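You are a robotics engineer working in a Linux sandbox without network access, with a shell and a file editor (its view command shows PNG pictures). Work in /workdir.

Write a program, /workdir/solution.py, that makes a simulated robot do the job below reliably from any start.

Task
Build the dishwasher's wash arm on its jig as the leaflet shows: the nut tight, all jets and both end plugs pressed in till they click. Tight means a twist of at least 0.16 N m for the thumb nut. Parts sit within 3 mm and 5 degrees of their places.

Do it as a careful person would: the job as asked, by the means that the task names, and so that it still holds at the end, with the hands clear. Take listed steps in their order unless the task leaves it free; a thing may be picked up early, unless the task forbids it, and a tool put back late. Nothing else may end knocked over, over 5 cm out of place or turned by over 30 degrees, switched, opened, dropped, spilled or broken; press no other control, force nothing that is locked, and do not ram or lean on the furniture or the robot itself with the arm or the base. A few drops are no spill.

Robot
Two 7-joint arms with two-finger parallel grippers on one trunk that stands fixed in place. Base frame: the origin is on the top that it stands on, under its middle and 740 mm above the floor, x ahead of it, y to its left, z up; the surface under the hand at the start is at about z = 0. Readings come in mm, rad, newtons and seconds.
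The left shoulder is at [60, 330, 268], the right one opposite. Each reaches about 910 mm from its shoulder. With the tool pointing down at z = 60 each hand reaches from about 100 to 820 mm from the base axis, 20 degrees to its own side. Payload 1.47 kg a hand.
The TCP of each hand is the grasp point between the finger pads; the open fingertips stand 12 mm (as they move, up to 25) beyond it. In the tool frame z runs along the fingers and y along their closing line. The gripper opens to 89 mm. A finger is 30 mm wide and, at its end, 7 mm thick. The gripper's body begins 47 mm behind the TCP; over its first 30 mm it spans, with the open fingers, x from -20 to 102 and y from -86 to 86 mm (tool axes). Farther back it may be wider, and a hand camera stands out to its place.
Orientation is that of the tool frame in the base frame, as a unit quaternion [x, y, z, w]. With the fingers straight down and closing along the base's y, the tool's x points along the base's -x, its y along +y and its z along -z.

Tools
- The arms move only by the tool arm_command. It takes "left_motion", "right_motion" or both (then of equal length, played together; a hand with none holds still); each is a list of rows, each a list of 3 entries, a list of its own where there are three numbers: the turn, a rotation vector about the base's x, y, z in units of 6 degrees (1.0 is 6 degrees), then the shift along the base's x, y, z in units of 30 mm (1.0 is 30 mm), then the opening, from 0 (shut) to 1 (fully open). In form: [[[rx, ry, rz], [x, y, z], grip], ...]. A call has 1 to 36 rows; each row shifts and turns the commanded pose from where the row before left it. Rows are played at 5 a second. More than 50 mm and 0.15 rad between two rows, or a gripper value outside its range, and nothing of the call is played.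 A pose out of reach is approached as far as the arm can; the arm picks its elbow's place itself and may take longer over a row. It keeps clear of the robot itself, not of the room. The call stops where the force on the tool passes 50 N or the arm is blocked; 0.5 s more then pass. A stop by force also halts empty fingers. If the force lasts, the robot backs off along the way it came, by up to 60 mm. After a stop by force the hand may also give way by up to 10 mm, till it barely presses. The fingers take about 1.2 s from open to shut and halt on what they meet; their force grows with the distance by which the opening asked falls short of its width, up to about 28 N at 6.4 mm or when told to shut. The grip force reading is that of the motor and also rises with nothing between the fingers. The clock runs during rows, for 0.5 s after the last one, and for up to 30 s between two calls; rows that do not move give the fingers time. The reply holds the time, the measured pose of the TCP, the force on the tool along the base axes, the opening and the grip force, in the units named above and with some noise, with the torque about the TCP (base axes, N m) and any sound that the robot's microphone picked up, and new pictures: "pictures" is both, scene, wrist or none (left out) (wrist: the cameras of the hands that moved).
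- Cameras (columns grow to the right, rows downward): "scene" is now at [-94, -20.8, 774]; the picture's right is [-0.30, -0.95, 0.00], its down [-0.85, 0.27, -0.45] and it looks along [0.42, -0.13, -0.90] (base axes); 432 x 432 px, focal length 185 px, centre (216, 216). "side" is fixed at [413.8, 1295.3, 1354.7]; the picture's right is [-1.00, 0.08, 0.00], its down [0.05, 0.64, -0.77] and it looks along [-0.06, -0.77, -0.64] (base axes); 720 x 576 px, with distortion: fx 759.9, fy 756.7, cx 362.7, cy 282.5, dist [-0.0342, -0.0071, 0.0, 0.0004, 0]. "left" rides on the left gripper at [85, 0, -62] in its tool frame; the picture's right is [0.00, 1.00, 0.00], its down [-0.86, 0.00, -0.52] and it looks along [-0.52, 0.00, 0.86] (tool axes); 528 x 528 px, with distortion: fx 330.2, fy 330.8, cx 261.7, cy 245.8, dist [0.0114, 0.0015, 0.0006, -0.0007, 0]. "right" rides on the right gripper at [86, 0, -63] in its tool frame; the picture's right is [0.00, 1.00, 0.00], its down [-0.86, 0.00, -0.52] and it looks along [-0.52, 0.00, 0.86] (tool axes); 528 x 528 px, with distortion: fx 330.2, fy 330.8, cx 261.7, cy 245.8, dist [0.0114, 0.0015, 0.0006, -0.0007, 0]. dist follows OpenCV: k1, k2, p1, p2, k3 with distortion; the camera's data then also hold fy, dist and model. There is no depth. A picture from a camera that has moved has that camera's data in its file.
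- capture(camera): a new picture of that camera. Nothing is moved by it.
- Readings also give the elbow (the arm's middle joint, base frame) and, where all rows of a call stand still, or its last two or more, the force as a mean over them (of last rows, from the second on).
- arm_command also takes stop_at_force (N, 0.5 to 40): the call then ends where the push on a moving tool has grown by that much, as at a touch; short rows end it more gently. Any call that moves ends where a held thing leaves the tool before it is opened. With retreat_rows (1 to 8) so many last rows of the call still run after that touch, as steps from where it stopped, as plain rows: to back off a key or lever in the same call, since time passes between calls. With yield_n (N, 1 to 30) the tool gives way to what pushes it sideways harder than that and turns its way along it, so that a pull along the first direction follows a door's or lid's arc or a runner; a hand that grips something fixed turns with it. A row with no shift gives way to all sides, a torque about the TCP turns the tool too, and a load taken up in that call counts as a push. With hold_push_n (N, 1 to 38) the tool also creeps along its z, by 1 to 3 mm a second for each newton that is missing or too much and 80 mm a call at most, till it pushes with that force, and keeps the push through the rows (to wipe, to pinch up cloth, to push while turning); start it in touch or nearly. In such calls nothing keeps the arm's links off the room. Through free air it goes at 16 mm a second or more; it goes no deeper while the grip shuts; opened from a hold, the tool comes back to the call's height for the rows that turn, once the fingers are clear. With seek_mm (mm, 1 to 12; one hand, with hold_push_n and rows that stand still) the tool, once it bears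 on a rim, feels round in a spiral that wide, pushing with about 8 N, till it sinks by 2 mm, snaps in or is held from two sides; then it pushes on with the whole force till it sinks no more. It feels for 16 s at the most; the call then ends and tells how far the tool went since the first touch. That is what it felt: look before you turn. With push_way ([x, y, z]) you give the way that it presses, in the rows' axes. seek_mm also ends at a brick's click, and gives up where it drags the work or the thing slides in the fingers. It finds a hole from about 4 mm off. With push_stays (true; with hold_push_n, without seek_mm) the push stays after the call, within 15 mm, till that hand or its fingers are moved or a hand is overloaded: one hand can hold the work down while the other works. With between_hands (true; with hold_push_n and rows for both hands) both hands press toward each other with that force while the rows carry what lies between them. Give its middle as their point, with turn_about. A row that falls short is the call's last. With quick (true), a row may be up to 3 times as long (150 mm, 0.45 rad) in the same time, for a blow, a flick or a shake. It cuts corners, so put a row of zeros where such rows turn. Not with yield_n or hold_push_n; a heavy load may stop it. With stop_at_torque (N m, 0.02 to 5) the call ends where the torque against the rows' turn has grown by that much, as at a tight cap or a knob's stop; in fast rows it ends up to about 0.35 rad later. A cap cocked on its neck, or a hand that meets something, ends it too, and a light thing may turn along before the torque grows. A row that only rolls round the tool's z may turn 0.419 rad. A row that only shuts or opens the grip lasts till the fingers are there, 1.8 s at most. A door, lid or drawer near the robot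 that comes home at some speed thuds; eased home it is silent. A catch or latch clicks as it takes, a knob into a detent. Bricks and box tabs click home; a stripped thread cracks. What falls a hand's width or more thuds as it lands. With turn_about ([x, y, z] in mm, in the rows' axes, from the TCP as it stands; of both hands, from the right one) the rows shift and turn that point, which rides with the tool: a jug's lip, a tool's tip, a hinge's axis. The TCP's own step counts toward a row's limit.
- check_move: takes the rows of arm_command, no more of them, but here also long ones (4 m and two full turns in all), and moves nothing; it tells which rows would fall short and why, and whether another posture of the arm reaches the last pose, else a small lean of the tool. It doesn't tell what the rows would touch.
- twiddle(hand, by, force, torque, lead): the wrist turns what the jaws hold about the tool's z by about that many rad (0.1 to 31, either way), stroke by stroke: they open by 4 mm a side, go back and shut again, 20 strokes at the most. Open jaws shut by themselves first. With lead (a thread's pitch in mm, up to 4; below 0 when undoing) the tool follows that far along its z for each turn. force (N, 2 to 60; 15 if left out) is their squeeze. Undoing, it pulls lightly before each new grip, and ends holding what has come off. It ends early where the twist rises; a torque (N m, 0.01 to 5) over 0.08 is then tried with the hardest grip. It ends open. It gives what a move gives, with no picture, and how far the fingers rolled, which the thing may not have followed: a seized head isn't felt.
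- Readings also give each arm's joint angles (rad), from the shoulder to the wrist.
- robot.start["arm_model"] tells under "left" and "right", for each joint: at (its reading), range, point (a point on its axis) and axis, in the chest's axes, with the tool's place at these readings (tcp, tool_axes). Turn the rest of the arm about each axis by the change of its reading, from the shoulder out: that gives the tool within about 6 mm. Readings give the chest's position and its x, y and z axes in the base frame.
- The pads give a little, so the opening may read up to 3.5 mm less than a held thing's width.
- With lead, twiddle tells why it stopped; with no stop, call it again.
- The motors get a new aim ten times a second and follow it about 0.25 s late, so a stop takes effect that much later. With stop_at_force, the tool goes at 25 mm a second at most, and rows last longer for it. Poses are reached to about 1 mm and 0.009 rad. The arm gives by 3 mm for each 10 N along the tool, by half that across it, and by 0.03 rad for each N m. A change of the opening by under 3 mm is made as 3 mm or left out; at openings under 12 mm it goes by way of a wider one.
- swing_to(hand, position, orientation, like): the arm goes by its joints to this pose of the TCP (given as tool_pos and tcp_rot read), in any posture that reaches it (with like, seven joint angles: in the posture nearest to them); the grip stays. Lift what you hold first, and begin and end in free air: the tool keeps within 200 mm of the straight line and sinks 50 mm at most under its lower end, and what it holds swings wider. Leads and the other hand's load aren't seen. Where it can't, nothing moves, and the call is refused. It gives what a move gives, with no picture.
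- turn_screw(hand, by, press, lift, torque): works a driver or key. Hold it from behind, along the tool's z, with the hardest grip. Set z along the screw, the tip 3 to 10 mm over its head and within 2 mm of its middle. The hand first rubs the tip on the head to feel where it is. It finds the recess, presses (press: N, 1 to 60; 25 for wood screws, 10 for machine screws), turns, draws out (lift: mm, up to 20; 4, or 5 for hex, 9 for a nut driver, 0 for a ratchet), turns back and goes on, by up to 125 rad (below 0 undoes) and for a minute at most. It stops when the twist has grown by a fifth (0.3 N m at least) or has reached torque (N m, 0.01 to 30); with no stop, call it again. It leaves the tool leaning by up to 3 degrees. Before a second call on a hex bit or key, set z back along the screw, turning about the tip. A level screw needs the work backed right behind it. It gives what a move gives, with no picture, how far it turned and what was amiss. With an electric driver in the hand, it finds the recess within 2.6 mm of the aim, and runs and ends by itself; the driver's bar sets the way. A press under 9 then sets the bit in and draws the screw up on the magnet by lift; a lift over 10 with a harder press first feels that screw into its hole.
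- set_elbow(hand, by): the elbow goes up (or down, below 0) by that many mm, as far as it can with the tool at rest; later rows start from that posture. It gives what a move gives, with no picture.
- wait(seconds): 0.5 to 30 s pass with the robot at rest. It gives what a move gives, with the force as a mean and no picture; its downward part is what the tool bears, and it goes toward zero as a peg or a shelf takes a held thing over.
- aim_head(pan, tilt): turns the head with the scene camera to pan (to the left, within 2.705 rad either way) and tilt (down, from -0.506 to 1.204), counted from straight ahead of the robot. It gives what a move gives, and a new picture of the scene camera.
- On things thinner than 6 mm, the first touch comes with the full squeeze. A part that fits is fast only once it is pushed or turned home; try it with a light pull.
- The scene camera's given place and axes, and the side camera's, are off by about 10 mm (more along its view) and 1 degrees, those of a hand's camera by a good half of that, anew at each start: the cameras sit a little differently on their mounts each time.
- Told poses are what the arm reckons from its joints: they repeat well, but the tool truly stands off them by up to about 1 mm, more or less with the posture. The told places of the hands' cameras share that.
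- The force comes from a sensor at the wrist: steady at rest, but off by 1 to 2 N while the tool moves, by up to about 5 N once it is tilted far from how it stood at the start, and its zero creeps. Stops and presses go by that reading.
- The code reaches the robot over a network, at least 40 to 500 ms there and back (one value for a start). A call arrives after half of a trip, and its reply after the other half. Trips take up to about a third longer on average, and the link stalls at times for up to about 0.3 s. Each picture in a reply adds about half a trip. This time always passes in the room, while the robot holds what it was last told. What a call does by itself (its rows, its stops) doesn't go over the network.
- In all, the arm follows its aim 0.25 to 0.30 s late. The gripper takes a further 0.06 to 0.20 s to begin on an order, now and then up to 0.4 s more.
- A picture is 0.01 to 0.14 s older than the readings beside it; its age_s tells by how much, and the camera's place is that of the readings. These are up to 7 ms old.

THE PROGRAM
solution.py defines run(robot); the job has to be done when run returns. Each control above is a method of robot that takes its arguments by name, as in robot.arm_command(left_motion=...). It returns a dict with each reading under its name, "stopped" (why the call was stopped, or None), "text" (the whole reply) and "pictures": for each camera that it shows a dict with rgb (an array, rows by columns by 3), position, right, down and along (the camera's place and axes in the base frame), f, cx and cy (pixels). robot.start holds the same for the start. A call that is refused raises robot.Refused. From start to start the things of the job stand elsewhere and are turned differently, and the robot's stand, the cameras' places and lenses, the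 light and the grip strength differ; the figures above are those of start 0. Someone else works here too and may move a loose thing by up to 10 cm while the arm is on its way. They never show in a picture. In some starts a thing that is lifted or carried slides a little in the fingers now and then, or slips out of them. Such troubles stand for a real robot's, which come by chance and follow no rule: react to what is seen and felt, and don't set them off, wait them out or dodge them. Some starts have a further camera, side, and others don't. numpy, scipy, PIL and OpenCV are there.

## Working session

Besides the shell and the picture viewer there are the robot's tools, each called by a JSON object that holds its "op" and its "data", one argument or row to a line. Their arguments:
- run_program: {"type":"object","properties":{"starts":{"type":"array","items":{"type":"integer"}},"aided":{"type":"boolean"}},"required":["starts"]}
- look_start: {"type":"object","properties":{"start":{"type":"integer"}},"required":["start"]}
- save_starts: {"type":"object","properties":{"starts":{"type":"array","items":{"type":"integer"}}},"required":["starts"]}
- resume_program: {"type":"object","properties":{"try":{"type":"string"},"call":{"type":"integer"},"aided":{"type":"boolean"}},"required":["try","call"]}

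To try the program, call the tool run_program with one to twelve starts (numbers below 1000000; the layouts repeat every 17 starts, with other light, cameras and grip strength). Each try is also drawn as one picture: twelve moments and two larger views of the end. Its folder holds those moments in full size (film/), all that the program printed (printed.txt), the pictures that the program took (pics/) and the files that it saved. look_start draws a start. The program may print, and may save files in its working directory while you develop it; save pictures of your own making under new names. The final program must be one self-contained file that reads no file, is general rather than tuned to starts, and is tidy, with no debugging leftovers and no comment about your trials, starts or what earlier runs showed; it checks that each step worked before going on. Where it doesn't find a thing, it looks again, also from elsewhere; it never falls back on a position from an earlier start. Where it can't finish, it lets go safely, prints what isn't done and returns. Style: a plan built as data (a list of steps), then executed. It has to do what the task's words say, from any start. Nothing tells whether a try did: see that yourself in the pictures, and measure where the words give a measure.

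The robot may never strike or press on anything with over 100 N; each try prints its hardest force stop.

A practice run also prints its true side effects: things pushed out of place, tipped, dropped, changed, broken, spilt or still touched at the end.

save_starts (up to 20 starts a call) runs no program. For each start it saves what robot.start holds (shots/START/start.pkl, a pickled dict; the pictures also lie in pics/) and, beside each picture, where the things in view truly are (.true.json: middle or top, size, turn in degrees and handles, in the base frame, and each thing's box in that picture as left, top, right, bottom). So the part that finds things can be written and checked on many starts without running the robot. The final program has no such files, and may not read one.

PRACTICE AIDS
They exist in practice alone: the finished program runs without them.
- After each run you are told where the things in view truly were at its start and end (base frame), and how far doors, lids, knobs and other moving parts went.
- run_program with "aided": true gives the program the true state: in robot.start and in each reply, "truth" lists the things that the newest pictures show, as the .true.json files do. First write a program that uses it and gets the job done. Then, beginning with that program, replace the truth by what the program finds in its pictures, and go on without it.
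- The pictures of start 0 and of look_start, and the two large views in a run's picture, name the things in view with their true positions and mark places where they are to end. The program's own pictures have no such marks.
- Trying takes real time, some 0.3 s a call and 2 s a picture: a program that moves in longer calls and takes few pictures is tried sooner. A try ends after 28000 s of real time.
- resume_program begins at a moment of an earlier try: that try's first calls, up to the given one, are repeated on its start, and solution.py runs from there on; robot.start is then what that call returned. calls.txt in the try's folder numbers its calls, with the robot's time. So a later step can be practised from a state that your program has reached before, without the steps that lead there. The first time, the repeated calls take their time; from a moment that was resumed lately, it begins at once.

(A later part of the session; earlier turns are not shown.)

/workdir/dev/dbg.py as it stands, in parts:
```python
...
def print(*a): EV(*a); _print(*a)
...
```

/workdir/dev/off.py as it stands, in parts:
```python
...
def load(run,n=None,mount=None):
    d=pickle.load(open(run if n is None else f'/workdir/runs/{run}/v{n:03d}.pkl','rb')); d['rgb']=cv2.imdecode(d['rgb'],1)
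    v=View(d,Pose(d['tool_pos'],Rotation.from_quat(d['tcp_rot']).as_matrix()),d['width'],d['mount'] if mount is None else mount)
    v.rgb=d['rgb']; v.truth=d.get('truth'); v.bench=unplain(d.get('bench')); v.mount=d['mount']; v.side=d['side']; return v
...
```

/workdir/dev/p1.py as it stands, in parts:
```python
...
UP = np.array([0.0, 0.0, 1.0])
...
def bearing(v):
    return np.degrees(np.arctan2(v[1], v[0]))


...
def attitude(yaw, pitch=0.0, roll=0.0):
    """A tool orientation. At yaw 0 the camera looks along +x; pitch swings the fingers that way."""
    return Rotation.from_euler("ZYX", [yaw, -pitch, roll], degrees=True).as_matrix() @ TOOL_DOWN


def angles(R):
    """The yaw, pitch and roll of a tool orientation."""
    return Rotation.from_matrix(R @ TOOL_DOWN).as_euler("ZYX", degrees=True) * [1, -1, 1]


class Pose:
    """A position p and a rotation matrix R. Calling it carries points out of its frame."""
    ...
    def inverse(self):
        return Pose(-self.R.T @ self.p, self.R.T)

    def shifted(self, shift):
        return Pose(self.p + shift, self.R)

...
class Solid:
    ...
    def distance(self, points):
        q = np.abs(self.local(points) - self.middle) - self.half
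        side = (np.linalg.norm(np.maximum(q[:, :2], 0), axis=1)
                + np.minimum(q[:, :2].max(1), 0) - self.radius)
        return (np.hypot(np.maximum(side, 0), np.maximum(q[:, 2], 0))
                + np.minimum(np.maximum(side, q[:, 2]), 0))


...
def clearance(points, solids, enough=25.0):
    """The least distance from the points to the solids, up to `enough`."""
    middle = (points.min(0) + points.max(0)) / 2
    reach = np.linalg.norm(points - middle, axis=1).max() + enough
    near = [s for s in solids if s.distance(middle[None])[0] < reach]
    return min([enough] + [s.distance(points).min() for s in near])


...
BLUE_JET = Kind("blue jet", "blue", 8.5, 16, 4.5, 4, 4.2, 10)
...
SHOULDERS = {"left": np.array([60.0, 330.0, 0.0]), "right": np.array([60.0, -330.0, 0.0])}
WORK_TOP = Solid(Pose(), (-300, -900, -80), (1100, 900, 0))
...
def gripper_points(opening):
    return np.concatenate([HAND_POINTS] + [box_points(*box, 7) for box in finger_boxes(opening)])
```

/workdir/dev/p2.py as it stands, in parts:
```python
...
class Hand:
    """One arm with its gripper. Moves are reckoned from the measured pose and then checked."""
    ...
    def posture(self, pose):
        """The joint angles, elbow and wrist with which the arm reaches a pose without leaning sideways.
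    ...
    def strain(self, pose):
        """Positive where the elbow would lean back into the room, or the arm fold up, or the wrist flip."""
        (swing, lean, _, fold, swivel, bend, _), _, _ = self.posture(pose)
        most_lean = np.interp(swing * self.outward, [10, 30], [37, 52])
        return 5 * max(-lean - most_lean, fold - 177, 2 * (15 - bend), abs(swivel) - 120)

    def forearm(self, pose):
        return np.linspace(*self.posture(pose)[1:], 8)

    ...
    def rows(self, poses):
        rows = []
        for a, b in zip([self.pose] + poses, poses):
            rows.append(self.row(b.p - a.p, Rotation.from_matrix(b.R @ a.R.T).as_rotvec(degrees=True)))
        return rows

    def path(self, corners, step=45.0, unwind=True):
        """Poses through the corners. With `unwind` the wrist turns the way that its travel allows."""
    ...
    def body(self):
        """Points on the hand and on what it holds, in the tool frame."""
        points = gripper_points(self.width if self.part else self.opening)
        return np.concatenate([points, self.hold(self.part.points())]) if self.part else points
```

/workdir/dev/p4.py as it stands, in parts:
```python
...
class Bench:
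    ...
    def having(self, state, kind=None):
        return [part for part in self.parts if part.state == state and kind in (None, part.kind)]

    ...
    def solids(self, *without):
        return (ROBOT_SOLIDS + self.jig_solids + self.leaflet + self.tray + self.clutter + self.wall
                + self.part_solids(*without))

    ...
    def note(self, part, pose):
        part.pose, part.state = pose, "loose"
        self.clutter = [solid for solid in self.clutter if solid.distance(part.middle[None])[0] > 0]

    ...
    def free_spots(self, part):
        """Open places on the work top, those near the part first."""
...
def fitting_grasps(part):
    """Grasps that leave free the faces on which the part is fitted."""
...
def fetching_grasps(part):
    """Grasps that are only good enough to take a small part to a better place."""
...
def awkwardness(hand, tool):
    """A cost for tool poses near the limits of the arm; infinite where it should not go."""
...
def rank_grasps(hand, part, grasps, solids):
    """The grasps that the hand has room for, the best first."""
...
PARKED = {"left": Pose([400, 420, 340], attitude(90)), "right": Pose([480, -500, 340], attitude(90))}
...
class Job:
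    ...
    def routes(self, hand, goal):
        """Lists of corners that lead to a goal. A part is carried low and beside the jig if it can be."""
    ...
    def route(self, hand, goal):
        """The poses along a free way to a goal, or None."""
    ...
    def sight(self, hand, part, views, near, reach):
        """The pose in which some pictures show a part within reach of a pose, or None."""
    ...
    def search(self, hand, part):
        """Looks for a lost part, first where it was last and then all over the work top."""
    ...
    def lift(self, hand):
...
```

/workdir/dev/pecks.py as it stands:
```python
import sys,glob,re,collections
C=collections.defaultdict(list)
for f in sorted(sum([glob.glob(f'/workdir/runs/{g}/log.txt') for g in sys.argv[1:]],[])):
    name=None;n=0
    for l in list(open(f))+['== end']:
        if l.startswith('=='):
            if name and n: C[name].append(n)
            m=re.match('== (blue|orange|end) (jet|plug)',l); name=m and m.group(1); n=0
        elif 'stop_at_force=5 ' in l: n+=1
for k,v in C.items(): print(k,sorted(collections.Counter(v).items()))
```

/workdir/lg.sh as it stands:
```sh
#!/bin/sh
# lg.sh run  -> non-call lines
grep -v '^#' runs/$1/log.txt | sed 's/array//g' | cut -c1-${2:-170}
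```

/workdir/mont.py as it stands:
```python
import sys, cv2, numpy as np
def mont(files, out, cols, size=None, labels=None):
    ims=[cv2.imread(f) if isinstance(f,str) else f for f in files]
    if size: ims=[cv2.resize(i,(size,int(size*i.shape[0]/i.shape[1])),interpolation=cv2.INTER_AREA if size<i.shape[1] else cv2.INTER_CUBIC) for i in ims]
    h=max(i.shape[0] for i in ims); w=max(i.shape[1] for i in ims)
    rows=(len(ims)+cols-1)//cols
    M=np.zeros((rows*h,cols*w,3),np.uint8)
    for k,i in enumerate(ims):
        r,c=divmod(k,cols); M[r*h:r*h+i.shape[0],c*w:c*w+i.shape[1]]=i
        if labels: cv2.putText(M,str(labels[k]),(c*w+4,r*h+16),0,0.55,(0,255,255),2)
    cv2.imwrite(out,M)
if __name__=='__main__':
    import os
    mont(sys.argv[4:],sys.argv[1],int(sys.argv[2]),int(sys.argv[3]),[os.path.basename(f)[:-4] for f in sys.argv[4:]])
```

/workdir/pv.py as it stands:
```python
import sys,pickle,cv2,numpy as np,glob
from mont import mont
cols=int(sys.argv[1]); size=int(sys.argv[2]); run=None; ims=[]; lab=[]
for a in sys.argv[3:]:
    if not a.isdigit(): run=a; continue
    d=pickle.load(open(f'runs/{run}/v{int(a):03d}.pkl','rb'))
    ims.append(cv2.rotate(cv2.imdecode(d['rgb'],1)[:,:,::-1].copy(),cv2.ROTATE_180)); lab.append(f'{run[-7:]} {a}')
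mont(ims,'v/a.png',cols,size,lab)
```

{"op": "run_program", "data": {
  "starts": [44,47,51,52,53,54,55,56],
  "aided": true
}}

```text
start 44: the program ran to its end; ended at 1370 s after 896 calls; force stops 0; side effects: none; picture: runs/021_start44/film.png
truly, at the start (base frame, mm): wash arm middle [213.0, -230.0, 12.0], turned -93.0 degrees; bearing ring middle [170.0, 29.0, 5.0], turned -56.0 degrees; bearing ring middle [277.0, 16.0, 5.0], turned -149.0 degrees; blue jet middle [249.0, -468.0, 19.0], turned -90.0 degrees; blue jet middle [293.0, -512.0, 19.0], turned -90.0 degrees; blue jet middle [337.0, -468.0, 19.0], turned -90.0 degrees; blue jet middle [337.0, -512.0, 19.0], turned -90.0 degrees; blue jet middle [381.0, -468.0, 19.0], turned -90.0 degrees; blue jet middle [249.0, -512.0, 19.0], turned -90.0 degrees; orange jet middle [293.0, -468.0, 19.0], turned -90.0 degrees; orange jet middle [381.0, -512.0, 19.0], turned -90.0 degrees; end plug middle [426.0, 75.0, 10.0], turned -100.0 degrees; end plug middle [493.0, 64.0, 10.0], turned -92.0 degrees; thumb nut middle [233.0, 81.0, 9.0], turned 56.0 degrees; wash arm leaflet middle [539.0, -221.0, 133.0], turned -90.0 degrees
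truly, at the end (base frame, mm): wash arm middle [330.0, -201.0, 51.0], turned -90.0 degrees; bearing ring middle [330.0, -200.0, 68.0], turned 24.0 degrees; blue jet middle [330.0, -159.0, 66.0], turned 1.0 degrees; blue jet middle [331.0, -278.0, 66.0], turned -89.0 degrees; blue jet middle [330.0, -89.0, 66.0], turned -180.0 degrees; blue jet middle [330.0, -243.0, 66.0], turned -29.0 degrees; blue jet middle [330.0, -124.0, 66.0], turned -90.0 degrees; blue jet middle [331.0, -313.0, 66.0], turned -89.0 degrees; orange jet middle [329.0, -49.0, 66.0], turned -89.0 degrees; orange jet middle [335.0, -398.0, 10.0], turned -153.0 degrees; end plug middle [426.0, 75.0, 10.0], turned -100.0 degrees; thumb nut middle [330.0, -200.0, 82.0], turned 131.0 degrees; pan support middle [345.0, 300.0, 31.0], turned -70.0 degrees; spill ring middle [345.0, 459.0, 9.0], turned -90.0 degrees; wash arm leaflet middle [539.0, -221.0, 133.0], turned -90.0 degrees; small burner head middle [178.0, 390.0, 13.0], turned 75.0 degrees
upper ring: the bearing ring slipped out
upper ring: the bearing ring slipped out
thumb nut: the thumb nut slipped out
orange jet at -152 mm: the orange jet slipped out
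orange jet at -152 mm: the orange jet is out of reach
orange jet at -152 mm: the orange jet is out of reach
orange jet at -152 mm: the orange jet is out of reach
orange jet at -152 mm: the orange jet is out of reach
orange jet at -152 mm: the orange jet is out of reach
orange jet at -152 mm: the orange jet is out of reach
orange jet at -152 mm: the orange jet is out of reach
orange jet at -152 mm: the orange jet is out of reach
orange jet at -152 mm: the orange jet is out of reach
orange jet at -152 mm: the orange jet is out of reach
orange jet at -152 mm: the orange jet is out of reach
orange jet at -152 mm: the orange jet is out of reach
orange jet at -152 mm: the orange jet is out of reach
orange jet at -152 mm: the orange jet is out of reach
Not done: orange jet at -152 mm, end plug at 190 mm, end plug at -190 mm

start 47: the program ran to its end; ended at 803 s after 463 calls; force stops 0; side effects: none; picture: runs/021_start47/film.png
truly, at the start (base frame, mm): wash arm middle [230.0, -235.0, 12.0], turned -95.0 degrees; bearing ring middle [115.0, -83.0, 5.0], turned -78.0 degrees; bearing ring middle [484.0, 146.0, 5.0], turned 172.0 degrees; blue jet middle [249.0, -468.0, 19.0], turned -90.0 degrees; blue jet middle [293.0, -512.0, 19.0], turned -90.0 degrees; blue jet middle [337.0, -468.0, 19.0], turned -90.0 degrees; blue jet middle [337.0, -512.0, 19.0], turned -90.0 degrees; blue jet middle [381.0, -468.0, 19.0], turned -90.0 degrees; blue jet middle [249.0, -512.0, 19.0], turned -90.0 degrees; orange jet middle [293.0, -468.0, 19.0], turned -90.0 degrees; orange jet middle [381.0, -512.0, 19.0], turned -90.0 degrees; end plug middle [499.0, -30.0, 10.0], turned -104.0 degrees; end plug middle [444.0, 32.0, 10.0], turned -98.0 degrees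; thumb nut middle [292.0, 54.0, 9.0], turned 67.0 degrees; wash arm leaflet middle [567.0, -296.0, 133.0], turned -92.0 degrees; pan support middle [345.0, 300.0, 31.0], turned -70.0 degrees
truly, at the end (base frame, mm): wash arm middle [330.0, -199.0, 51.0], turned -90.0 degrees; bearing ring middle [330.0, -201.0, 35.0], turned -79.0 degrees; bearing ring middle [330.0, -200.0, 68.0], turned 172.0 degrees; blue jet middle [330.0, -157.0, 66.0], turned 0.0 degrees; blue jet middle [330.0, -276.0, 66.0], turned -89.0 degrees; blue jet middle [330.0, -87.0, 66.0], turned 180.0 degrees; blue jet middle [330.0, -241.0, 66.0], turned -29.0 degrees; blue jet middle [330.0, -122.0, 66.0], turned -90.0 degrees; blue jet middle [330.0, -311.0, 66.0], turned -90.0 degrees; orange jet middle [330.0, -47.0, 66.0], turned -90.0 degrees; orange jet middle [330.0, -351.0, 66.0], turned -91.0 degrees; end plug middle [330.0, -5.0, 51.0], turned -180.0 degrees; end plug middle [330.0, -394.0, 51.0], turned 0.0 degrees; thumb nut middle [330.0, -200.0, 82.0], turned 75.0 degrees; wash arm leaflet middle [567.0, -296.0, 133.0], turned -92.0 degrees; pan support middle [345.0, 300.0, 31.0], turned -70.0 degrees
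orange jet at -152 mm: the orange jet slipped out
The wash arm is built.

start 51: the program ran to its end; ended at 768 s after 475 calls; force stops 0; side effects: none; picture: runs/021_start51/film.png
truly, at the start (base frame, mm): wash arm middle [241.0, -221.0, 12.0], turned -88.0 degrees; bearing ring middle [242.0, 63.0, 5.0], turned 36.0 degrees; bearing ring middle [147.0, 42.0, 5.0], turned -150.0 degrees; blue jet middle [249.0, -468.0, 19.0], turned -90.0 degrees; blue jet middle [293.0, -512.0, 19.0], turned -90.0 degrees; blue jet middle [337.0, -468.0, 19.0], turned -90.0 degrees; blue jet middle [337.0, -512.0, 19.0], turned -90.0 degrees; blue jet middle [381.0, -468.0, 19.0], turned -90.0 degrees; blue jet middle [249.0, -512.0, 19.0], turned -90.0 degrees; orange jet middle [293.0, -468.0, 19.0], turned -90.0 degrees; orange jet middle [381.0, -512.0, 19.0], turned -90.0 degrees; end plug middle [447.0, 33.0, 10.0], turned -94.0 degrees; end plug middle [495.0, 150.0, 10.0], turned -85.0 degrees; thumb nut middle [434.0, -157.0, 9.0], turned -172.0 degrees; wash arm leaflet middle [582.0, -138.0, 133.0], turned -90.0 degrees
truly, at the end (base frame, mm): wash arm middle [330.0, -199.0, 51.0], turned -90.0 degrees; bearing ring middle [330.0, -200.0, 35.0], turned 36.0 degrees; bearing ring middle [330.0, -200.0, 68.0], turned 64.0 degrees; blue jet middle [330.0, -157.0, 66.0], turned 0.0 degrees; blue jet middle [330.0, -276.0, 66.0], turned -90.0 degrees; blue jet middle [330.0, -87.0, 66.0], turned 167.0 degrees; blue jet middle [330.0, -241.0, 66.0], turned -30.0 degrees; blue jet middle [330.0, -122.0, 66.0], turned -90.0 degrees; blue jet middle [330.0, -311.0, 66.0], turned -90.0 degrees; orange jet middle [330.0, -47.0, 66.0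], turned -90.0 degrees; orange jet middle [330.0, -351.0, 66.0], turned -90.0 degrees; end plug middle [330.0, -5.0, 51.0], turned 180.0 degrees; end plug middle [330.0, -395.0, 51.0], turned 0.0 degrees; thumb nut middle [330.0, -200.0, 82.0], turned -128.0 degrees; pan support middle [345.0, 300.0, 31.0], turned -70.0 degrees; spill ring middle [345.0, 459.0, 9.0], turned -90.0 degrees
upper ring: the bearing ring slipped out
blue jet at 112 mm: the blue jet slipped out
The wash arm is built.

start 52: the program ran to its end; ended at 810 s after 495 calls; force stops 0; side effects: none; picture: runs/021_start52/film.png
truly, at the start (base frame, mm): wash arm middle [214.0, -205.0, 12.0], turned -74.0 degrees; bearing ring middle [288.0, 26.0, 5.0], turned -147.0 degrees; bearing ring middle [105.0, 27.0, 5.0], turned -138.0 degrees; blue jet middle [299.0, -468.0, 19.0], turned -90.0 degrees; blue jet middle [343.0, -512.0, 19.0], turned -90.0 degrees; blue jet middle [387.0, -468.0, 19.0], turned -90.0 degrees; blue jet middle [387.0, -512.0, 19.0], turned -90.0 degrees; blue jet middle [431.0, -468.0, 19.0], turned -90.0 degrees; blue jet middle [299.0, -512.0, 19.0], turned -90.0 degrees; orange jet middle [343.0, -468.0, 19.0], turned -90.0 degrees; orange jet middle [431.0, -512.0, 19.0], turned -90.0 degrees; end plug middle [439.0, 21.0, 10.0], turned -114.0 degrees; end plug middle [470.0, 100.0, 10.0], turned -95.0 degrees; thumb nut middle [463.0, -62.0, 9.0], turned 79.0 degrees; wash arm leaflet middle [614.0, -91.0, 133.0], turned -87.0 degrees
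truly, at the end (base frame, mm): wash arm middle [380.0, -199.0, 51.0], turned -90.0 degrees; bearing ring middle [380.0, -200.0, 35.0], turned -148.0 degrees; bearing ring middle [380.0, -200.0, 68.0], turned 129.0 degrees; blue jet middle [380.0, -157.0, 66.0], turned 179.0 degrees; blue jet middle [379.0, -276.0, 66.0], turned -91.0 degrees; blue jet middle [381.0, -87.0, 66.0], turned 179.0 degrees; blue jet middle [380.0, -241.0, 66.0], turned -31.0 degrees; blue jet middle [381.0, -122.0, 66.0], turned -91.0 degrees; blue jet middle [379.0, -311.0, 66.0], turned -91.0 degrees; orange jet middle [381.0, -47.0, 66.0], turned -91.0 degrees; orange jet middle [379.0, -351.0, 66.0], turned -91.0 degrees; end plug middle [381.0, -5.0, 51.0], turned 179.0 degrees; end plug middle [379.0, -395.0, 51.0], turned 180.0 degrees; thumb nut middle [380.0, -200.0, 82.0], turned -169.0 degrees; pan support middle [395.0, 300.0, 31.0], turned -70.0 degrees; spill ring middle [395.0, 459.0, 9.0], turned -90.0 degrees
thumb nut: the thumb nut slipped out
end plug at 190 mm: the end plug slipped out
end plug at -190 mm: the end plug slipped out
The wash arm is built.

start 53: the program ran to its end; ended at 1542 s after 801 calls; force stops 0; side effects: none; picture: runs/021_start53/film.png
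truly, at the start (base frame, mm): wash arm middle [206.0, -242.0, 12.0], turned 85.0 degrees; bearing ring middle [394.0, 52.0, 5.0], turned 98.0 degrees; bearing ring middle [214.0, 38.0, 5.0], turned -173.0 degrees; blue jet middle [299.0, -518.0, 19.0], turned -90.0 degrees; blue jet middle [343.0, -562.0, 19.0], turned -90.0 degrees; blue jet middle [387.0, -518.0, 19.0], turned -90.0 degrees; blue jet middle [387.0, -562.0, 19.0], turned -90.0 degrees; blue jet middle [431.0, -518.0, 19.0], turned -90.0 degrees; blue jet middle [299.0, -562.0, 19.0], turned -90.0 degrees; orange jet middle [343.0, -518.0, 19.0], turned -90.0 degrees; orange jet middle [431.0, -562.0, 19.0], turned -90.0 degrees; end plug middle [535.0, -31.0, 10.0], turned -146.0 degrees; end plug middle [445.0, 15.0, 10.0], turned -99.0 degrees; thumb nut middle [292.0, -71.0, 9.0], turned -148.0 degrees; pan support middle [395.0, 250.0, 31.0], turned -70.0 degrees; wash arm leaflet middle [586.0, -311.0, 133.0], turned -92.0 degrees
truly, at the end (base frame, mm): wash arm middle [380.0, -251.0, 51.0], turned 90.0 degrees; bearing ring middle [380.0, -250.0, 68.0], turned -172.0 degrees; blue jet middle [380.0, -209.0, 66.0], turned -90.0 degrees; blue jet middle [380.0, -328.0, 66.0], turned -90.0 degrees; blue jet middle [380.0, -139.0, 66.0], turned 31.0 degrees; blue jet middle [380.0, -293.0, 66.0], turned -30.0 degrees; blue jet middle [380.0, -174.0, 66.0], turned -144.0 degrees; blue jet middle [380.0, -363.0, 66.0], turned -89.0 degrees; orange jet middle [380.0, -403.0, 66.0], turned -90.0 degrees; orange jet middle [380.0, -99.0, 66.0], turned -90.0 degrees; end plug middle [380.0, -56.0, 51.0], turned 180.0 degrees; end plug middle [533.0, -82.0, 10.0], turned -6.0 degrees; thumb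 nut middle [380.0, -250.0, 82.0], turned 167.0 degrees; wash arm leaflet middle [586.0, -311.0, 133.0], turned -92.0 degrees; spill ring middle [395.0, 409.0, 9.0], turned -90.0 degrees; pan support middle [395.0, 250.0, 31.0], turned -70.0 degrees
blue jet at 112 mm: the blue jet slipped out
blue jet at 77 mm: the blue jet slipped out
blue jet at 42 mm: the blue jet slipped out
orange jet at 152 mm: the orange jet slipped out
end plug at -190 mm: the end plug slipped out
end plug at -190 mm: the end plug is out of reach
end plug at -190 mm: the end plug is out of reach
end plug at -190 mm: the end plug is out of reach
end plug at -190 mm: the end plug is out of reach
end plug at -190 mm: the end plug is out of reach
end plug at -190 mm: the end plug is out of reach
end plug at -190 mm: the end plug is out of reach
end plug at -190 mm: the end plug is out of reach
end plug at -190 mm: the end plug is out of reach
end plug at -190 mm: the end plug is out of reach
end plug at -190 mm: the end plug is out of reach
end plug at -190 mm: the end plug is out of reach
end plug at -190 mm: the end plug is out of reach
end plug at -190 mm: the end plug is out of reach
Not done: end plug at -190 mm

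start 54: the program ran to its end; ended at 1607 s after 839 calls; force stops 0; side effects: none; picture: runs/021_start54/film.png
truly, at the start (base frame, mm): wash arm middle [185.0, -208.0, 12.0], turned -92.0 degrees; bearing ring middle [384.0, -34.0, 5.0], turned -64.0 degrees; bearing ring middle [195.0, 75.0, 5.0], turned -50.0 degrees; blue jet middle [249.0, -468.0, 19.0], turned -90.0 degrees; blue jet middle [293.0, -512.0, 19.0], turned -90.0 degrees; blue jet middle [337.0, -468.0, 19.0], turned -90.0 degrees; blue jet middle [337.0, -512.0, 19.0], turned -90.0 degrees; blue jet middle [381.0, -468.0, 19.0], turned -90.0 degrees; blue jet middle [249.0, -512.0, 19.0], turned -90.0 degrees; orange jet middle [293.0, -468.0, 19.0], turned -90.0 degrees; orange jet middle [381.0, -512.0, 19.0], turned -90.0 degrees; end plug middle [273.0, -52.0, 10.0], turned -88.0 degrees; end plug middle [346.0, 171.0, 10.0], turned -48.0 degrees; thumb nut middle [481.0, 129.0, 9.0], turned -20.0 degrees; wash arm leaflet middle [545.0, -186.0, 133.0], turned -87.0 degrees
truly, at the end (base frame, mm): wash arm middle [330.0, -200.0, 51.0], turned -90.0 degrees; bearing ring middle [330.0, -200.0, 68.0], turned -56.0 degrees; blue jet middle [330.0, -158.0, 66.0], turned 0.0 degrees; blue jet middle [329.0, -277.0, 66.0], turned -91.0 degrees; blue jet middle [331.0, -88.0, 66.0], turned -180.0 degrees; blue jet middle [330.0, -242.0, 66.0], turned -30.0 degrees; blue jet middle [330.0, -123.0, 66.0], turned -90.0 degrees; blue jet middle [329.0, -312.0, 66.0], turned -90.0 degrees; orange jet middle [331.0, -48.0, 66.0], turned -90.0 degrees; orange jet middle [329.0, -352.0, 66.0], turned 119.0 degrees; end plug middle [346.0, -9.0, 10.0], turned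 -80.0 degrees; end plug middle [331.0, -6.0, 51.0], turned 179.0 degrees; thumb nut middle [330.0, -200.0, 82.0], turned 2.0 degrees; pan support middle [345.0, 300.0, 31.0], turned -70.0 degrees; spill ring middle [345.0, 459.0, 9.0], turned -90.0 degrees; small burner head middle [178.0, 390.0, 13.0], turned 75.0 degrees
upper ring: the bearing ring slipped out
orange jet at -152 mm: the orange jet slipped out
end plug at 190 mm: the end plug slipped out
end plug at -190 mm: the end plug is out of reach
end plug at -190 mm: the end plug is out of reach
end plug at -190 mm: the end plug is out of reach
end plug at -190 mm: the end plug is out of reach
end plug at -190 mm: the end plug is out of reach
end plug at -190 mm: the end plug is out of reach
end plug at -190 mm: the end plug is out of reach
end plug at -190 mm: the end plug is out of reach
end plug at -190 mm: the end plug is out of reach
end plug at -190 mm: the end plug is out of reach
end plug at -190 mm: the end plug is out of reach
end plug at -190 mm: the end plug is out of reach
end plug at -190 mm: the end plug is out of reach
end plug at -190 mm: the end plug is out of reach
end plug at -190 mm: the end plug is out of reach
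Not done: end plug at -190 mm

start 55: the program ran to its end; ended at 1012 s after 557 calls; force stops 0; side effects: arm jet0 is still touched; picture: runs/021_start55/film.png
truly, at the start (base frame, mm): wash arm middle [227.0, -214.0, 12.0], turned -93.0 degrees; bearing ring middle [132.0, -15.0, 5.0], turned 121.0 degrees; bearing ring middle [325.0, 42.0, 5.0], turned 10.0 degrees; blue jet middle [249.0, -468.0, 19.0], turned -90.0 degrees; blue jet middle [293.0, -512.0, 19.0], turned -90.0 degrees; blue jet middle [337.0, -468.0, 19.0], turned -90.0 degrees; blue jet middle [337.0, -512.0, 19.0], turned -90.0 degrees; blue jet middle [381.0, -468.0, 19.0], turned -90.0 degrees; blue jet middle [249.0, -512.0, 19.0], turned -90.0 degrees; orange jet middle [293.0, -468.0, 19.0], turned -90.0 degrees; orange jet middle [381.0, -512.0, 19.0], turned -90.0 degrees; end plug middle [473.0, 90.0, 10.0], turned -85.0 degrees; end plug middle [402.0, 176.0, 10.0], turned -103.0 degrees; thumb nut middle [425.0, -139.0, 9.0], turned -126.0 degrees; wash arm leaflet middle [571.0, -198.0, 133.0], turned -92.0 degrees
truly, at the end (base frame, mm): wash arm middle [331.0, -200.0, 51.0], turned -90.0 degrees; bearing ring middle [330.0, -200.0, 35.0], turned -179.0 degrees; bearing ring middle [330.0, -200.0, 68.0], turned 72.0 degrees; blue jet middle [481.0, -503.0, 311.0], turned 84.0 degrees; blue jet middle [293.0, -512.0, 19.0], turned -90.0 degrees; blue jet middle [331.0, -88.0, 66.0], turned 180.0 degrees; blue jet middle [337.0, -512.0, 19.0], turned -90.0 degrees; blue jet middle [331.0, -123.0, 66.0], turned -91.0 degrees; blue jet middle [249.0, -512.0, 19.0], turned -90.0 degrees; orange jet middle [293.0, -468.0, 19.0], turned -90.0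 degrees; orange jet middle [381.0, -512.0, 19.0], turned -90.0 degrees; end plug middle [473.0, 90.0, 10.0], turned -85.0 degrees; end plug middle [391.0, 140.0, 10.0], turned -121.0 degrees; thumb nut middle [330.0, -200.0, 82.0], turned -121.0 degrees; pan support middle [345.0, 300.0, 31.0], turned -70.0 degrees; spill ring middle [345.0, 459.0, 9.0], turned -90.0 degrees
clear the way for the wash arm: the thumb nut slipped out
lower ring: the fingers missed the bearing ring
lower ring: the bearing ring is not where it was
upper ring: the bearing ring slipped out
blue jet at 42 mm: the blue jet slipped out
blue jet at 42 mm: the blue jet did not go into its hole
blue jet at 42 mm: there is no place to put the blue jet
blue jet at 42 mm: there is no place to put the blue jet
blue jet at 42 mm: there is no place to put the blue jet
blue jet at 42 mm: there is no place to put the blue jet
blue jet at 42 mm: there is no place to put the blue jet
blue jet at 42 mm: there is no place to put the blue jet
blue jet at 42 mm: there is no place to put the blue jet
blue jet at 42 mm: there is no place to put the blue jet
blue jet at 42 mm: there is no place to put the blue jet
blue jet at 42 mm: there is no place to put the blue jet
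blue jet at 42 mm: there is no place to put the blue jet
blue jet at 42 mm: there is no place to put the blue jet
blue jet at 42 mm: there is no place to put the blue jet
Not done: blue jet at 42 mm, blue jet at -42 mm, blue jet at -77 mm, blue jet at -112 mm, orange jet at 152 mm, orange jet at -152 mm, end plug at 190 mm, end plug at -190 mm

start 56: the program ran to its end; ended at 850 s after 474 calls; force stops 0; side effects: none; picture: runs/021_start56/film.png
truly, at the start (base frame, mm): wash arm middle [251.0, -231.0, 12.0], turned -79.0 degrees; bearing ring middle [336.0, 19.0, 5.0], turned -25.0 degrees; bearing ring middle [191.0, 56.0, 5.0], turned -73.0 degrees; blue jet middle [299.0, -468.0, 19.0], turned -90.0 degrees; blue jet middle [343.0, -512.0, 19.0], turned -90.0 degrees; blue jet middle [387.0, -468.0, 19.0], turned -90.0 degrees; blue jet middle [387.0, -512.0, 19.0], turned -90.0 degrees; blue jet middle [431.0, -468.0, 19.0], turned -90.0 degrees; blue jet middle [299.0, -512.0, 19.0], turned -90.0 degrees; orange jet middle [343.0, -468.0, 19.0], turned -90.0 degrees; orange jet middle [431.0, -512.0, 19.0], turned -90.0 degrees; end plug middle [452.0, 64.0, 10.0], turned -134.0 degrees; end plug middle [456.0, 130.0, 10.0], turned -55.0 degrees; thumb nut middle [323.0, 85.0, 9.0], turned 98.0 degrees; wash arm leaflet middle [590.0, -267.0, 133.0], turned -80.0 degrees; pan support middle [395.0, 300.0, 31.0], turned -70.0 degrees
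truly, at the end (base frame, mm): wash arm middle [380.0, -199.0, 51.0], turned -90.0 degrees; bearing ring middle [380.0, -200.0, 68.0], turned -72.0 degrees; blue jet middle [380.0, -276.0, 66.0], turned -89.0 degrees; blue jet middle [381.0, -311.0, 66.0], turned -89.0 degrees; orange jet middle [381.0, -351.0, 66.0], turned -89.0 degrees; end plug middle [379.0, -5.0, 51.0], turned -180.0 degrees; end plug middle [381.0, -395.0, 51.0], turned 0.0 degrees; thumb nut middle [380.0, -200.0, 82.0], turned 63.0 degrees; pan support middle [395.0, 300.0, 31.0], turned -70.0 degrees; spill ring middle [395.0, 459.0, 9.0], turned -90.0 degrees; wash arm leaflet middle [590.0, -267.0, 133.0], turned -80.0 degrees; small burner head middle [228.0, 390.0, 13.0], turned 75.0 degrees; large burner cap middle [228.0, 480.0, 8.0], turned -90.0 degrees
thumb nut: the thumb nut slipped out
end plug at 190 mm: the end plug slipped out
end plug at -190 mm: the end plug slipped out
The wash arm is built.
```

```bash
cd /workdir
cat > dev/t14.py <<'E'
exec(open('/workdir/dev/off.py').read())
class R:
    class Refused(Exception): pass
    def check_move(s,**k): return {'text':'ok'}
def mkjob(b):
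    rd={}
    for side in SHOULDERS:
        P=PARKED[side]; rd[side+'_tool_pos']=P.p; rd[side+'_tcp_rot']=Rotation.from_matrix(P.R).as_quat(); rd[side+'_gripper_width']=88
    job=object.__new__(Job); job.bench=b; job.hands={s:Hand(R(),s,rd) for s in SHOULDERS}
    for s,h in job.hands.items(): rd[s+'_joint angles']=np.radians(h.posture(PARKED[s])[0])*([-1,1,-1,1,-1,1,-1] if s=='left' else 1)
    return job
if __name__=='__main__' and len(sys.argv)>1 and 't14' in sys.argv[0]:
  for run in sys.argv[1:]:
    fs=sorted(glob.glob(f'/workdir/runs/{run}/v*.pkl')); v=load(fs[-1]); b=v.bench; job=mkjob(b)
    part=b.having('lost')[0]
    pose=job.sight(None,part,[load(fs[-2]),v],part.pose,40); b.note(part,pose)
    print(fs[-1],'jig',b.jig.p,'leaflet',b.leaflet[1].local.inverse().p,bearing(b.leaflet[1].local.inverse().R[:,0]),part.kind.name,part.middle,pose.axis)
    for h in job.hands.values():
        gs=list(fetching_grasps(part)); S=b.solids(part); rows=[]
        for g in gs:
            pts=g.tool(gripper_points(g.opening)); d=[s.distance(pts).min() for s in S]
            rows.append((min(d),int(np.argmin(d)),awkwardness(h,g.tool),angles(g.tool.R).round(),g.opening))
        rows.sort(key=lambda r:-r[0])
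        print(h.side,'ranked',len(list(rank_grasps(h,part,gs,S))),'free',sum(r[0]>1 for r in rows))
        for r in rows[:6]: print('   %.1f'%r[0],*r[1:])
E
python3 dev/t14.py 021_start44 021_start53 021_start54;  ./lg.sh 021_start55 170 | grep -A16 "== blue jet at 42"
```

```text
/workdir/runs/021_start44/v891.pkl jig [ 330.05 -199.83    0.  ] leaflet [ 442.63 -220.1     0.  ] -0.09017354999139117 orange jet [ 335.51 -398.71   13.  ] [ 0. -0. -1.]
left ranked 0 free 0
   -0.7 21 inf [-90. -50.  -0.] 35.0
   -0.7 21 inf [-90. -50.  -0.] 28.0
   -0.9 26 inf [105.  -0.   0.] 34.820342088850055
   -0.9 26 inf [-75.  -0.   0.] 34.82034208885008
   -1.0 26 inf [-75. -25.   0.] 34.82034208885008
   -1.3 26 inf [90. -0.  0.] 35.0
right ranked 0 free 0
   -0.7 21 36.78990158204658 [-90. -50.  -0.] 35.0
   -0.7 21 36.78990158204658 [-90. -50.  -0.] 28.0
   -0.9 26 0 [105.  -0.   0.] 34.820342088850055
   -0.9 26 0 [-75.  -0.   0.] 34.82034208885008
   -1.0 26 8.396881354916161 [-75. -25.   0.] 34.82034208885008
   -1.3 26 0 [90. -0.  0.] 35.0
/workdir/runs/021_start53/v793.pkl jig [ 380.24 -248.67    0.  ] leaflet [ 491.73 -305.38    0.  ] -2.1427634811966243 end plug [533.21 -82.04  10.4 ] [-0.09 -1.    0.  ]
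left ranked 0 free 0
   0.5 14 0 [ 70. -50.  -0.] 38.9663450759042
   -2.5 14 0 [ 70. -50.  -0.] 31.9663450759042
   -5.8 14 0 [ 85. -50.   0.] 34.62205311657533
   -6.6 14 0 [100. -50.  -0.] 38.9663450759042
   -8.2 14 0 [-95.  20.   0.] 34.62205311657533
   -8.7 14 0 [100. -25.   0.] 38.9663450759042
right ranked 0 free 0
   0.5 14 3.5213581669968903 [ 70. -50.  -0.] 38.9663450759042
   -2.5 14 3.5213581669968903 [ 70. -50.  -0.] 31.9663450759042
   -5.8 14 0 [ 85. -50.   0.] 34.62205311657533
   -6.6 14 0 [100. -50.  -0.] 38.9663450759042
   -8.2 14 0 [-95.  20.   0.] 34.62205311657533
   -8.7 14 0 [100. -25.   0.] 38.9663450759042
/workdir/runs/021_start54/v833.pkl jig [ 330.11 -200.21    0.  ] leaflet [ 448.85 -190.85    0.  ] 2.942388219355905 end plug [354.61 -15.17  10.4 ] [-0.13  0.99  0.  ]
left ranked 0 free 0
   -2.5 5 0 [  8. -25.  -0.] 40.00000000000001
   -2.5 5 0 [-172.   -0.    0.] 40.000000000000014
   -3.2 47 0 [ 23. -25.  -0.] 42.6284284215258
   -3.4 5 0 [-172.   -0.    0.] 47.000000000000014
   -3.4 5 0 [ 23. -25.  -0.] 49.6284284215258
   -3.9 14 0 [ 38. -50.   0.] 49.828838324886476
right ranked 0 free 0
   -2.5 5 22.19071940388966 [  8. -25.  -0.] 40.00000000000001
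   -2.5 5 0 [-172.   -0.    0.] 40.000000000000014
   -3.2 47 47.50505280987136 [ 23. -25.  -0.] 42.6284284215258
   -3.4 5 0 [-172.   -0.    0.] 47.000000000000014
   -3.4 5 47.50505280987136 [ 23. -25.  -0.] 49.6284284215258
   -3.9 14 inf [ 38. -50.   0.] 49.828838324886476
== blue jet at 42 mm cpu 29
found blue jet 1 0.90[ 249.6 -466.8   16. ]
sight blue jet [ 249.6 -466.8   16. ] ax[0. 0. 1.] d[ 0.4 -0.9  0. ] err[0.6 1.2 0. ] tilt0 yaw-90.0
gripped blue jet  [ 249.6 -466.8   16. ] ax [0. 0. 1.] tool [ 0.1 -0.1  0. ] w 17.3
!! INJECTED drop of blue jet at [ 405.5 -389.6   82.7]
!! blue jet at 42 mm: the blue jet slipped out
found blue jet 1 0.81[ 409.8 -426.3   10. ]
sight blue jet [ 409.8 -426.3   10. ] ax[0. 0. 1.] d[  4.3 -36.7 -45.9] err[-0.2  1.7  0. ] tilt135 yaw45.0
found blue jet 2 0.76[ 410.5 -427.5   10. ]
sight blue jet [ 410.5 -427.5   10. ] ax[0. 0. 1.] d[ 0.7 -1.2  0. ] err[0.5 0.5 0. ] tilt135 yaw45.0
found blue jet 1 0.79[ 407.7 -428.6   10. ]
sight blue jet [ 407.7 -428.6   10. ] ax[0. 0. 1.] d[-2.8 -1.2  0. ] err[-2.3 -0.6  0. ] tilt135 yaw45.0
gripped blue jet  [ 407.7 -428.6   10. ] ax [0. 0. 1.] tool [60.1  0.3 -0. ] w 17.5
!! blue jet at 42 mm: the blue jet did not go into its hole
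!! blue jet at 42 mm: there is no place to put the blue jet
!! blue jet at 42 mm: there is no place to put the blue jet
!! blue jet at 42 mm: there is no place to put the blue jet
```

```bash
cd /workdir && grep -B4 -A14 "did not go into its hole" runs/021_start55/log.txt | sed 's/ e\[[^]]*\]//' | cut -c1-200; grep -A70 "gripped blue jet  \[ 407" runs/021_start55/log.txt | grep "stop_at_force=5" | cut -c1-120 | head -5; grep -c "check" runs/021_start55/log.txt; ls runs/021_start55/v*.pkl | tail -4; python3 pv.py 4 400 021_start55 $(ls runs/021_start55/v*.pkl | tail -4 | sed 's/.*v//; s/.pkl//')
```

```text
#538 798.1 r arm_c n1  p[ 332.1 -151.7  106.3] a[89.4 -0.   0.2] F[-5.  -2.9 16. ] w8.9 j[ 0.1 -0.3  0.5  2.7  0.2  0.7  2. ]
#539 799.1 r arm_c n2  p[ 331.6 -152.   106.3] a[89.4  0.2  0. ] F[0.1 0.4 3.7] w8.9 j[ 0.1 -0.3  0.5  2.7  0.2  0.7  2. ]
#540 800.2 r arm_c n2  p[ 330.2 -152.9  110.2] a[89.4  0.2  0.3] F[-1.1 -0.3 -0.1] w8.9 j[ 0.1 -0.3  0.5  2.7  0.2  0.7  2. ]
#541 801.2 r arm_c n2  p[ 330.2 -156.7  112.8] a[89.4 -0.1 -0.2] F[-0.7 -0.2 -0.4] w8.9 j[ 0.1 -0.3  0.4  2.7  0.2  0.7  2. ]
!! blue jet at 42 mm: the blue jet did not go into its hole
#542 802.2 r arm_c n2  p[ 330.2 -156.6  112.8] a[89.4 -0.1 -0.2] F[-0.8 -0.4 -0.4] w8.9 j[ 0.1 -0.3  0.4  2.7  0.2  0.7  2. ]
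!! blue jet at 42 mm: there is no place to put the blue jet
#543 817.4 r arm_c n2  p[ 330.3 -156.6  112.9] a[89.4 -0.1 -0.2] F[-0.9 -0.4 -0.4] w8.9 j[ 0.1 -0.3  0.4  2.7  0.2  0.7  2. ]
!! blue jet at 42 mm: there is no place to put the blue jet
#544 833.0 r arm_c n2  p[ 330.2 -156.6  112.8] a[89.4 -0.1 -0.2] F[-0.8 -0.4 -0.5] w8.9 j[ 0.1 -0.3  0.4  2.7  0.2  0.7  2. ]
!! blue jet at 42 mm: there is no place to put the blue jet
#545 848.3 r arm_c n2  p[ 330.3 -156.6  112.9] a[89.4 -0.1 -0.2] F[-0.8 -0.4 -0.5] w8.9 j[ 0.1 -0.3  0.4  2.7  0.2  0.7  2. ]
!! blue jet at 42 mm: there is no place to put the blue jet
#546 863.8 r arm_c n2  p[ 330.2 -156.6  112.8] a[89.4 -0.1 -0.2] F[-1.1 -0.3 -0.5] w8.9 j[ 0.1 -0.3  0.4  2.7  0.2  0.7  2. ]
!! blue jet at 42 mm: there is no place to put the blue jet
#547 878.9 r arm_c n2  p[ 330.2 -156.6  112.8] a[89.4 -0.1 -0.2] F[-1.  -0.2 -0.5] w8.9 j[ 0.1 -0.3  0.4  2.7  0.2  0.7  2. ]
!! blue jet at 42 mm: there is no place to put the blue jet
#548 894.3 r arm_c n2  p[ 330.2 -156.6  112.8] a[89.4 -0.1 -0.2] F[-1.1 -0.3 -0.4] w8.9 j[ 0.1 -0.3  0.4  2.7  0.2  0.7  2. ]
!! blue jet at 42 mm: there is no place to put the blue jet
#371 627.3 r arm_c n8 stop_at_force=5 p[ 330.6 -156.9  102.2] a[89.2  0.4 -0.1] F[-1.  -0.1  0.1] w15.6 j[ 0.2 -0.3  0.4
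#377 633.4 r arm_c n9 stop_at_force=5 p[ 330.4 -157.7  102. ] a[89.4 -0.1  0.1] F[-1.2  0.2  0.4] w15.6 j[ 0.2 -0.3  0.4
#384 640.7 r arm_c n9 stop_at_force=5 p[ 331.  -155.4  102.5] a[89.5 -0.1 -0.1] F[-1.   0.5  0.7] w15.6 j[ 0.2 -0.3  0.4
#390 646.8 r arm_c n9 stop_at_force=5 p[ 330.6 -156.7  102.2] a[89.5  0.2  0. ] F[-0.7  0.   0.4] w15.6 j[ 0.2 -0.3  0.4
#397 654.0 r arm_c n9 stop_at_force=5 p[ 332.1 -156.2  102.5] a[89.6 -0.2 -0. ] F[-1.1 -0.1  0.5] w15.6 j[ 0.2 -0.3  0.4
8
runs/021_start55/v345.pkl
runs/021_start55/v349.pkl
runs/021_start55/v353.pkl
runs/021_start55/v359.pkl
```

View /workdir/v/a.png

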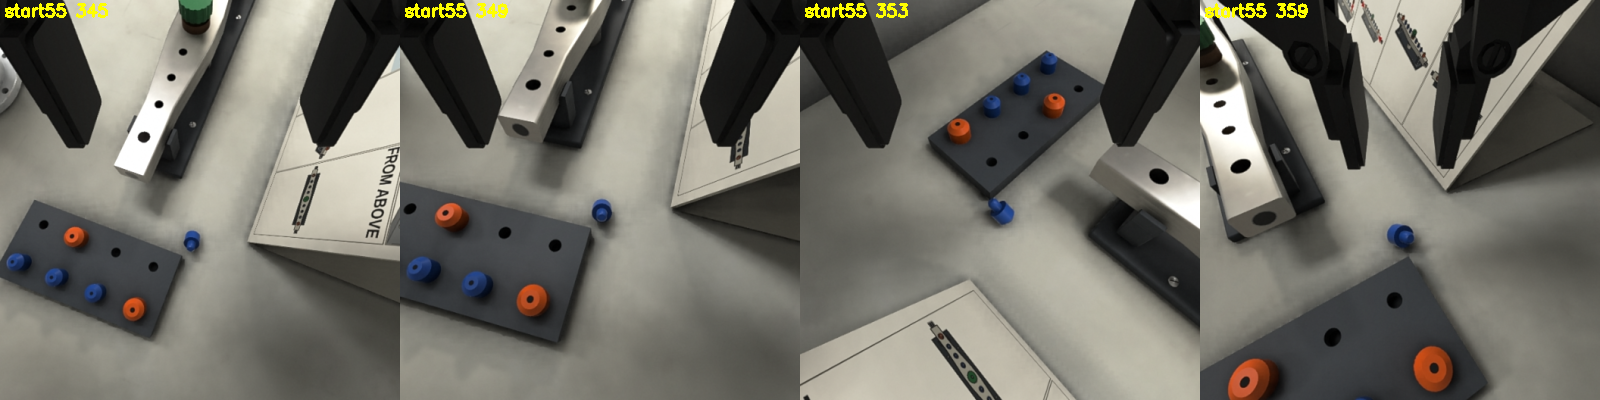

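```bash
cd /workdir && cat > dev/t17.py <<'E'
exec(open('/workdir/dev/t14.py').read())
v=load('021_start55',359); b=v.bench; job=mkjob(b); h=job.hands['right']; rd=h.readings
part=min(b.having('loose',BLUE_JET),key=lambda p:np.linalg.norm(p.middle-[408,-428,13]))
g=next(g for g in fitting_grasps(part) if abs(angles(g.tool.R)[0]-60)<1)
h.part,h.hold=part,g.tool.inverse()*part.pose; h.opening=0
rd['right_tool_pos']=[330.2,-156.6,112.8]; rd['right_tcp_rot']=Rotation.from_matrix(attitude(89.4)).as_quat(); rd['right_gripper_width']=8.9; rd['right_joint angles']=[0.1,-0.3,0.4,2.7,0.2,0.7,2.]
spots=b.free_spots(part); print(len(spots),spots[:3])
R_=h.pose.R; spot=spots[0]
middle, lowest = R_ @ h.hold(part.kind.middle), (h.body() @ R_.T)[:, 2].min(); goal = Pose([*(spot - middle)[:2], -lowest], R_).shifted(25*UP)
S=b.solids(part)+[WORK_TOP]; body=h.body()
print(goal.p,awkwardness(h,goal),clearance(goal(body),S,12),clearance(h.pose(body),S,12),h.strain(h.pose),job.route(h,goal) is not None)
for c in job.routes(h,goal):
    P=h.path(c,20); r=[clearance(p(body),S,12) for p in P]; k=np.argmin(r); print(len(c),'room %.1f'%r[k],P[k].p,'strain %.0f'%max(h.strain(p) for p in P),'fore %.0f'%min(clearance(h.forearm(p),b.leaflet,70) for p in P))
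E
python3 dev/t17.py
```

```text
252 [array([ 210.3 , -359.14,    0.  ]), array([ 210.3 , -339.14,    0.  ]), array([ 210.29, -319.14,    0.  ])]
[ 210.3  -359.14   62.04] inf 12 10.216709374020635 -94.42878924493117 False
4 room -4.2 [ 344.04 -193.42  112.8 ] strain 194 fore 70
4 room -3.8 [ 309.86 -190.95  112.8 ] strain 194 fore 70
4 room -4.2 [ 316.4  -193.42  112.8 ] strain 194 fore 70
5 room 11.0 [ 349.22 -156.6   112.8 ] strain 194 fore 70
5 room 10.9 [ 311.22 -156.6   112.8 ] strain 194 fore 70
3 room -8.2 [ 311.75 -187.76  104.99] strain 157 fore 70
5 room -12.0 [ 330.27 -359.14   62.04] strain 157 fore 70
3 room 12.0 [ 330.2 -156.6  131.4] strain 196 fore 70
5 room 12.0 [ 330.2 -156.6  131.4] strain 196 fore 70
3 room 12.0 [ 330.2  -156.6   130.67] strain 196 fore 70
5 room 12.0 [ 330.2  -156.6   130.67] strain 196 fore 70
3 room 12.0 [ 330.2  -156.6   131.73] strain 196 fore 70
5 room 12.0 [ 330.2  -156.6   131.73] strain 196 fore 70
```

```bash
cd /workdir && cat > dev/slips.py <<'E'
import sys,glob,re,collections
n=0
for f in sorted(sum([glob.glob(f'/workdir/runs/{g}/log.txt') for g in sys.argv[1:]],[])):
    L=open(f).read().split('\n'); n+=1; out=[]
    for i,l in enumerate(L):
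        if 'slipped out' in l and 'INJECTED' not in L[i-1]:
            p=re.search(r' p\[([^]]*)\]',L[i-1]); nxt=next((x for x in L[i:] if x.startswith('sight') and 'None' not in x),'')
            m=re.search(r'\[([^]]*)\].*tilt(\d+)',nxt)
            f3=lambda s:','.join(str(round(float(x))) for x in s.split())
            out.append(f"{re.search('the (.*) slipped',l).group(1)} @{f3(p.group(1)) if p else '?'} -> {f3(m.group(1))+' t'+m.group(2) if m else '?'}")
    if out: print(f.split('/')[-2],'; '.join(out))
print(n,'runs')
E
python3 dev/slips.py '01[5-9]_*' '02*'
```

```text
016_start28 bearing ring @444,-250,124 -> 454,-250,0 t0
016_start29 wash arm @321,-258,150 -> 247,-266,0 t0; wash arm @248,-267,72 -> 248,-267,0 t0; blue jet @447,-561,83 -> 368,-562,24 t90
016_start35 blue jet @335,-158,112 -> 321,-177,10 t180
016_start36 blue jet @444,-292,114 -> 455,-383,8 t90
017_start35 blue jet @304,-391,83 -> 302,-284,8 t90
017_start36 bearing ring @456,-134,73 -> 465,-64,0 t0; end plug @304,-325,75 -> 286,-248,10 t90
018_start35 blue jet @302,-150,83 -> 303,-175,8 t90
018_start39 wash arm @306,-217,115 -> 269,-227,0 t0; orange jet @332,83,96 -> 318,63,10 t90
020_start44 wash arm @272,-210,150 -> 213,-229,0 t0; orange jet @392,-466,83 -> 325,-467,16 t0
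020_start46 thumb nut @319,-248,122 -> 380,-249,72 t0
021_start44 orange jet @347,-400,113 -> 333,-398,16 t90
021_start51 blue jet @337,-469,83 -> 337,-471,26 t0
021_start53 blue jet @303,-136,111 -> 308,-237,8 t90; blue jet @445,-327,84 -> 438,-420,8 t90; blue jet @458,-459,83 -> 436,-518,24 t78
47 runs
```

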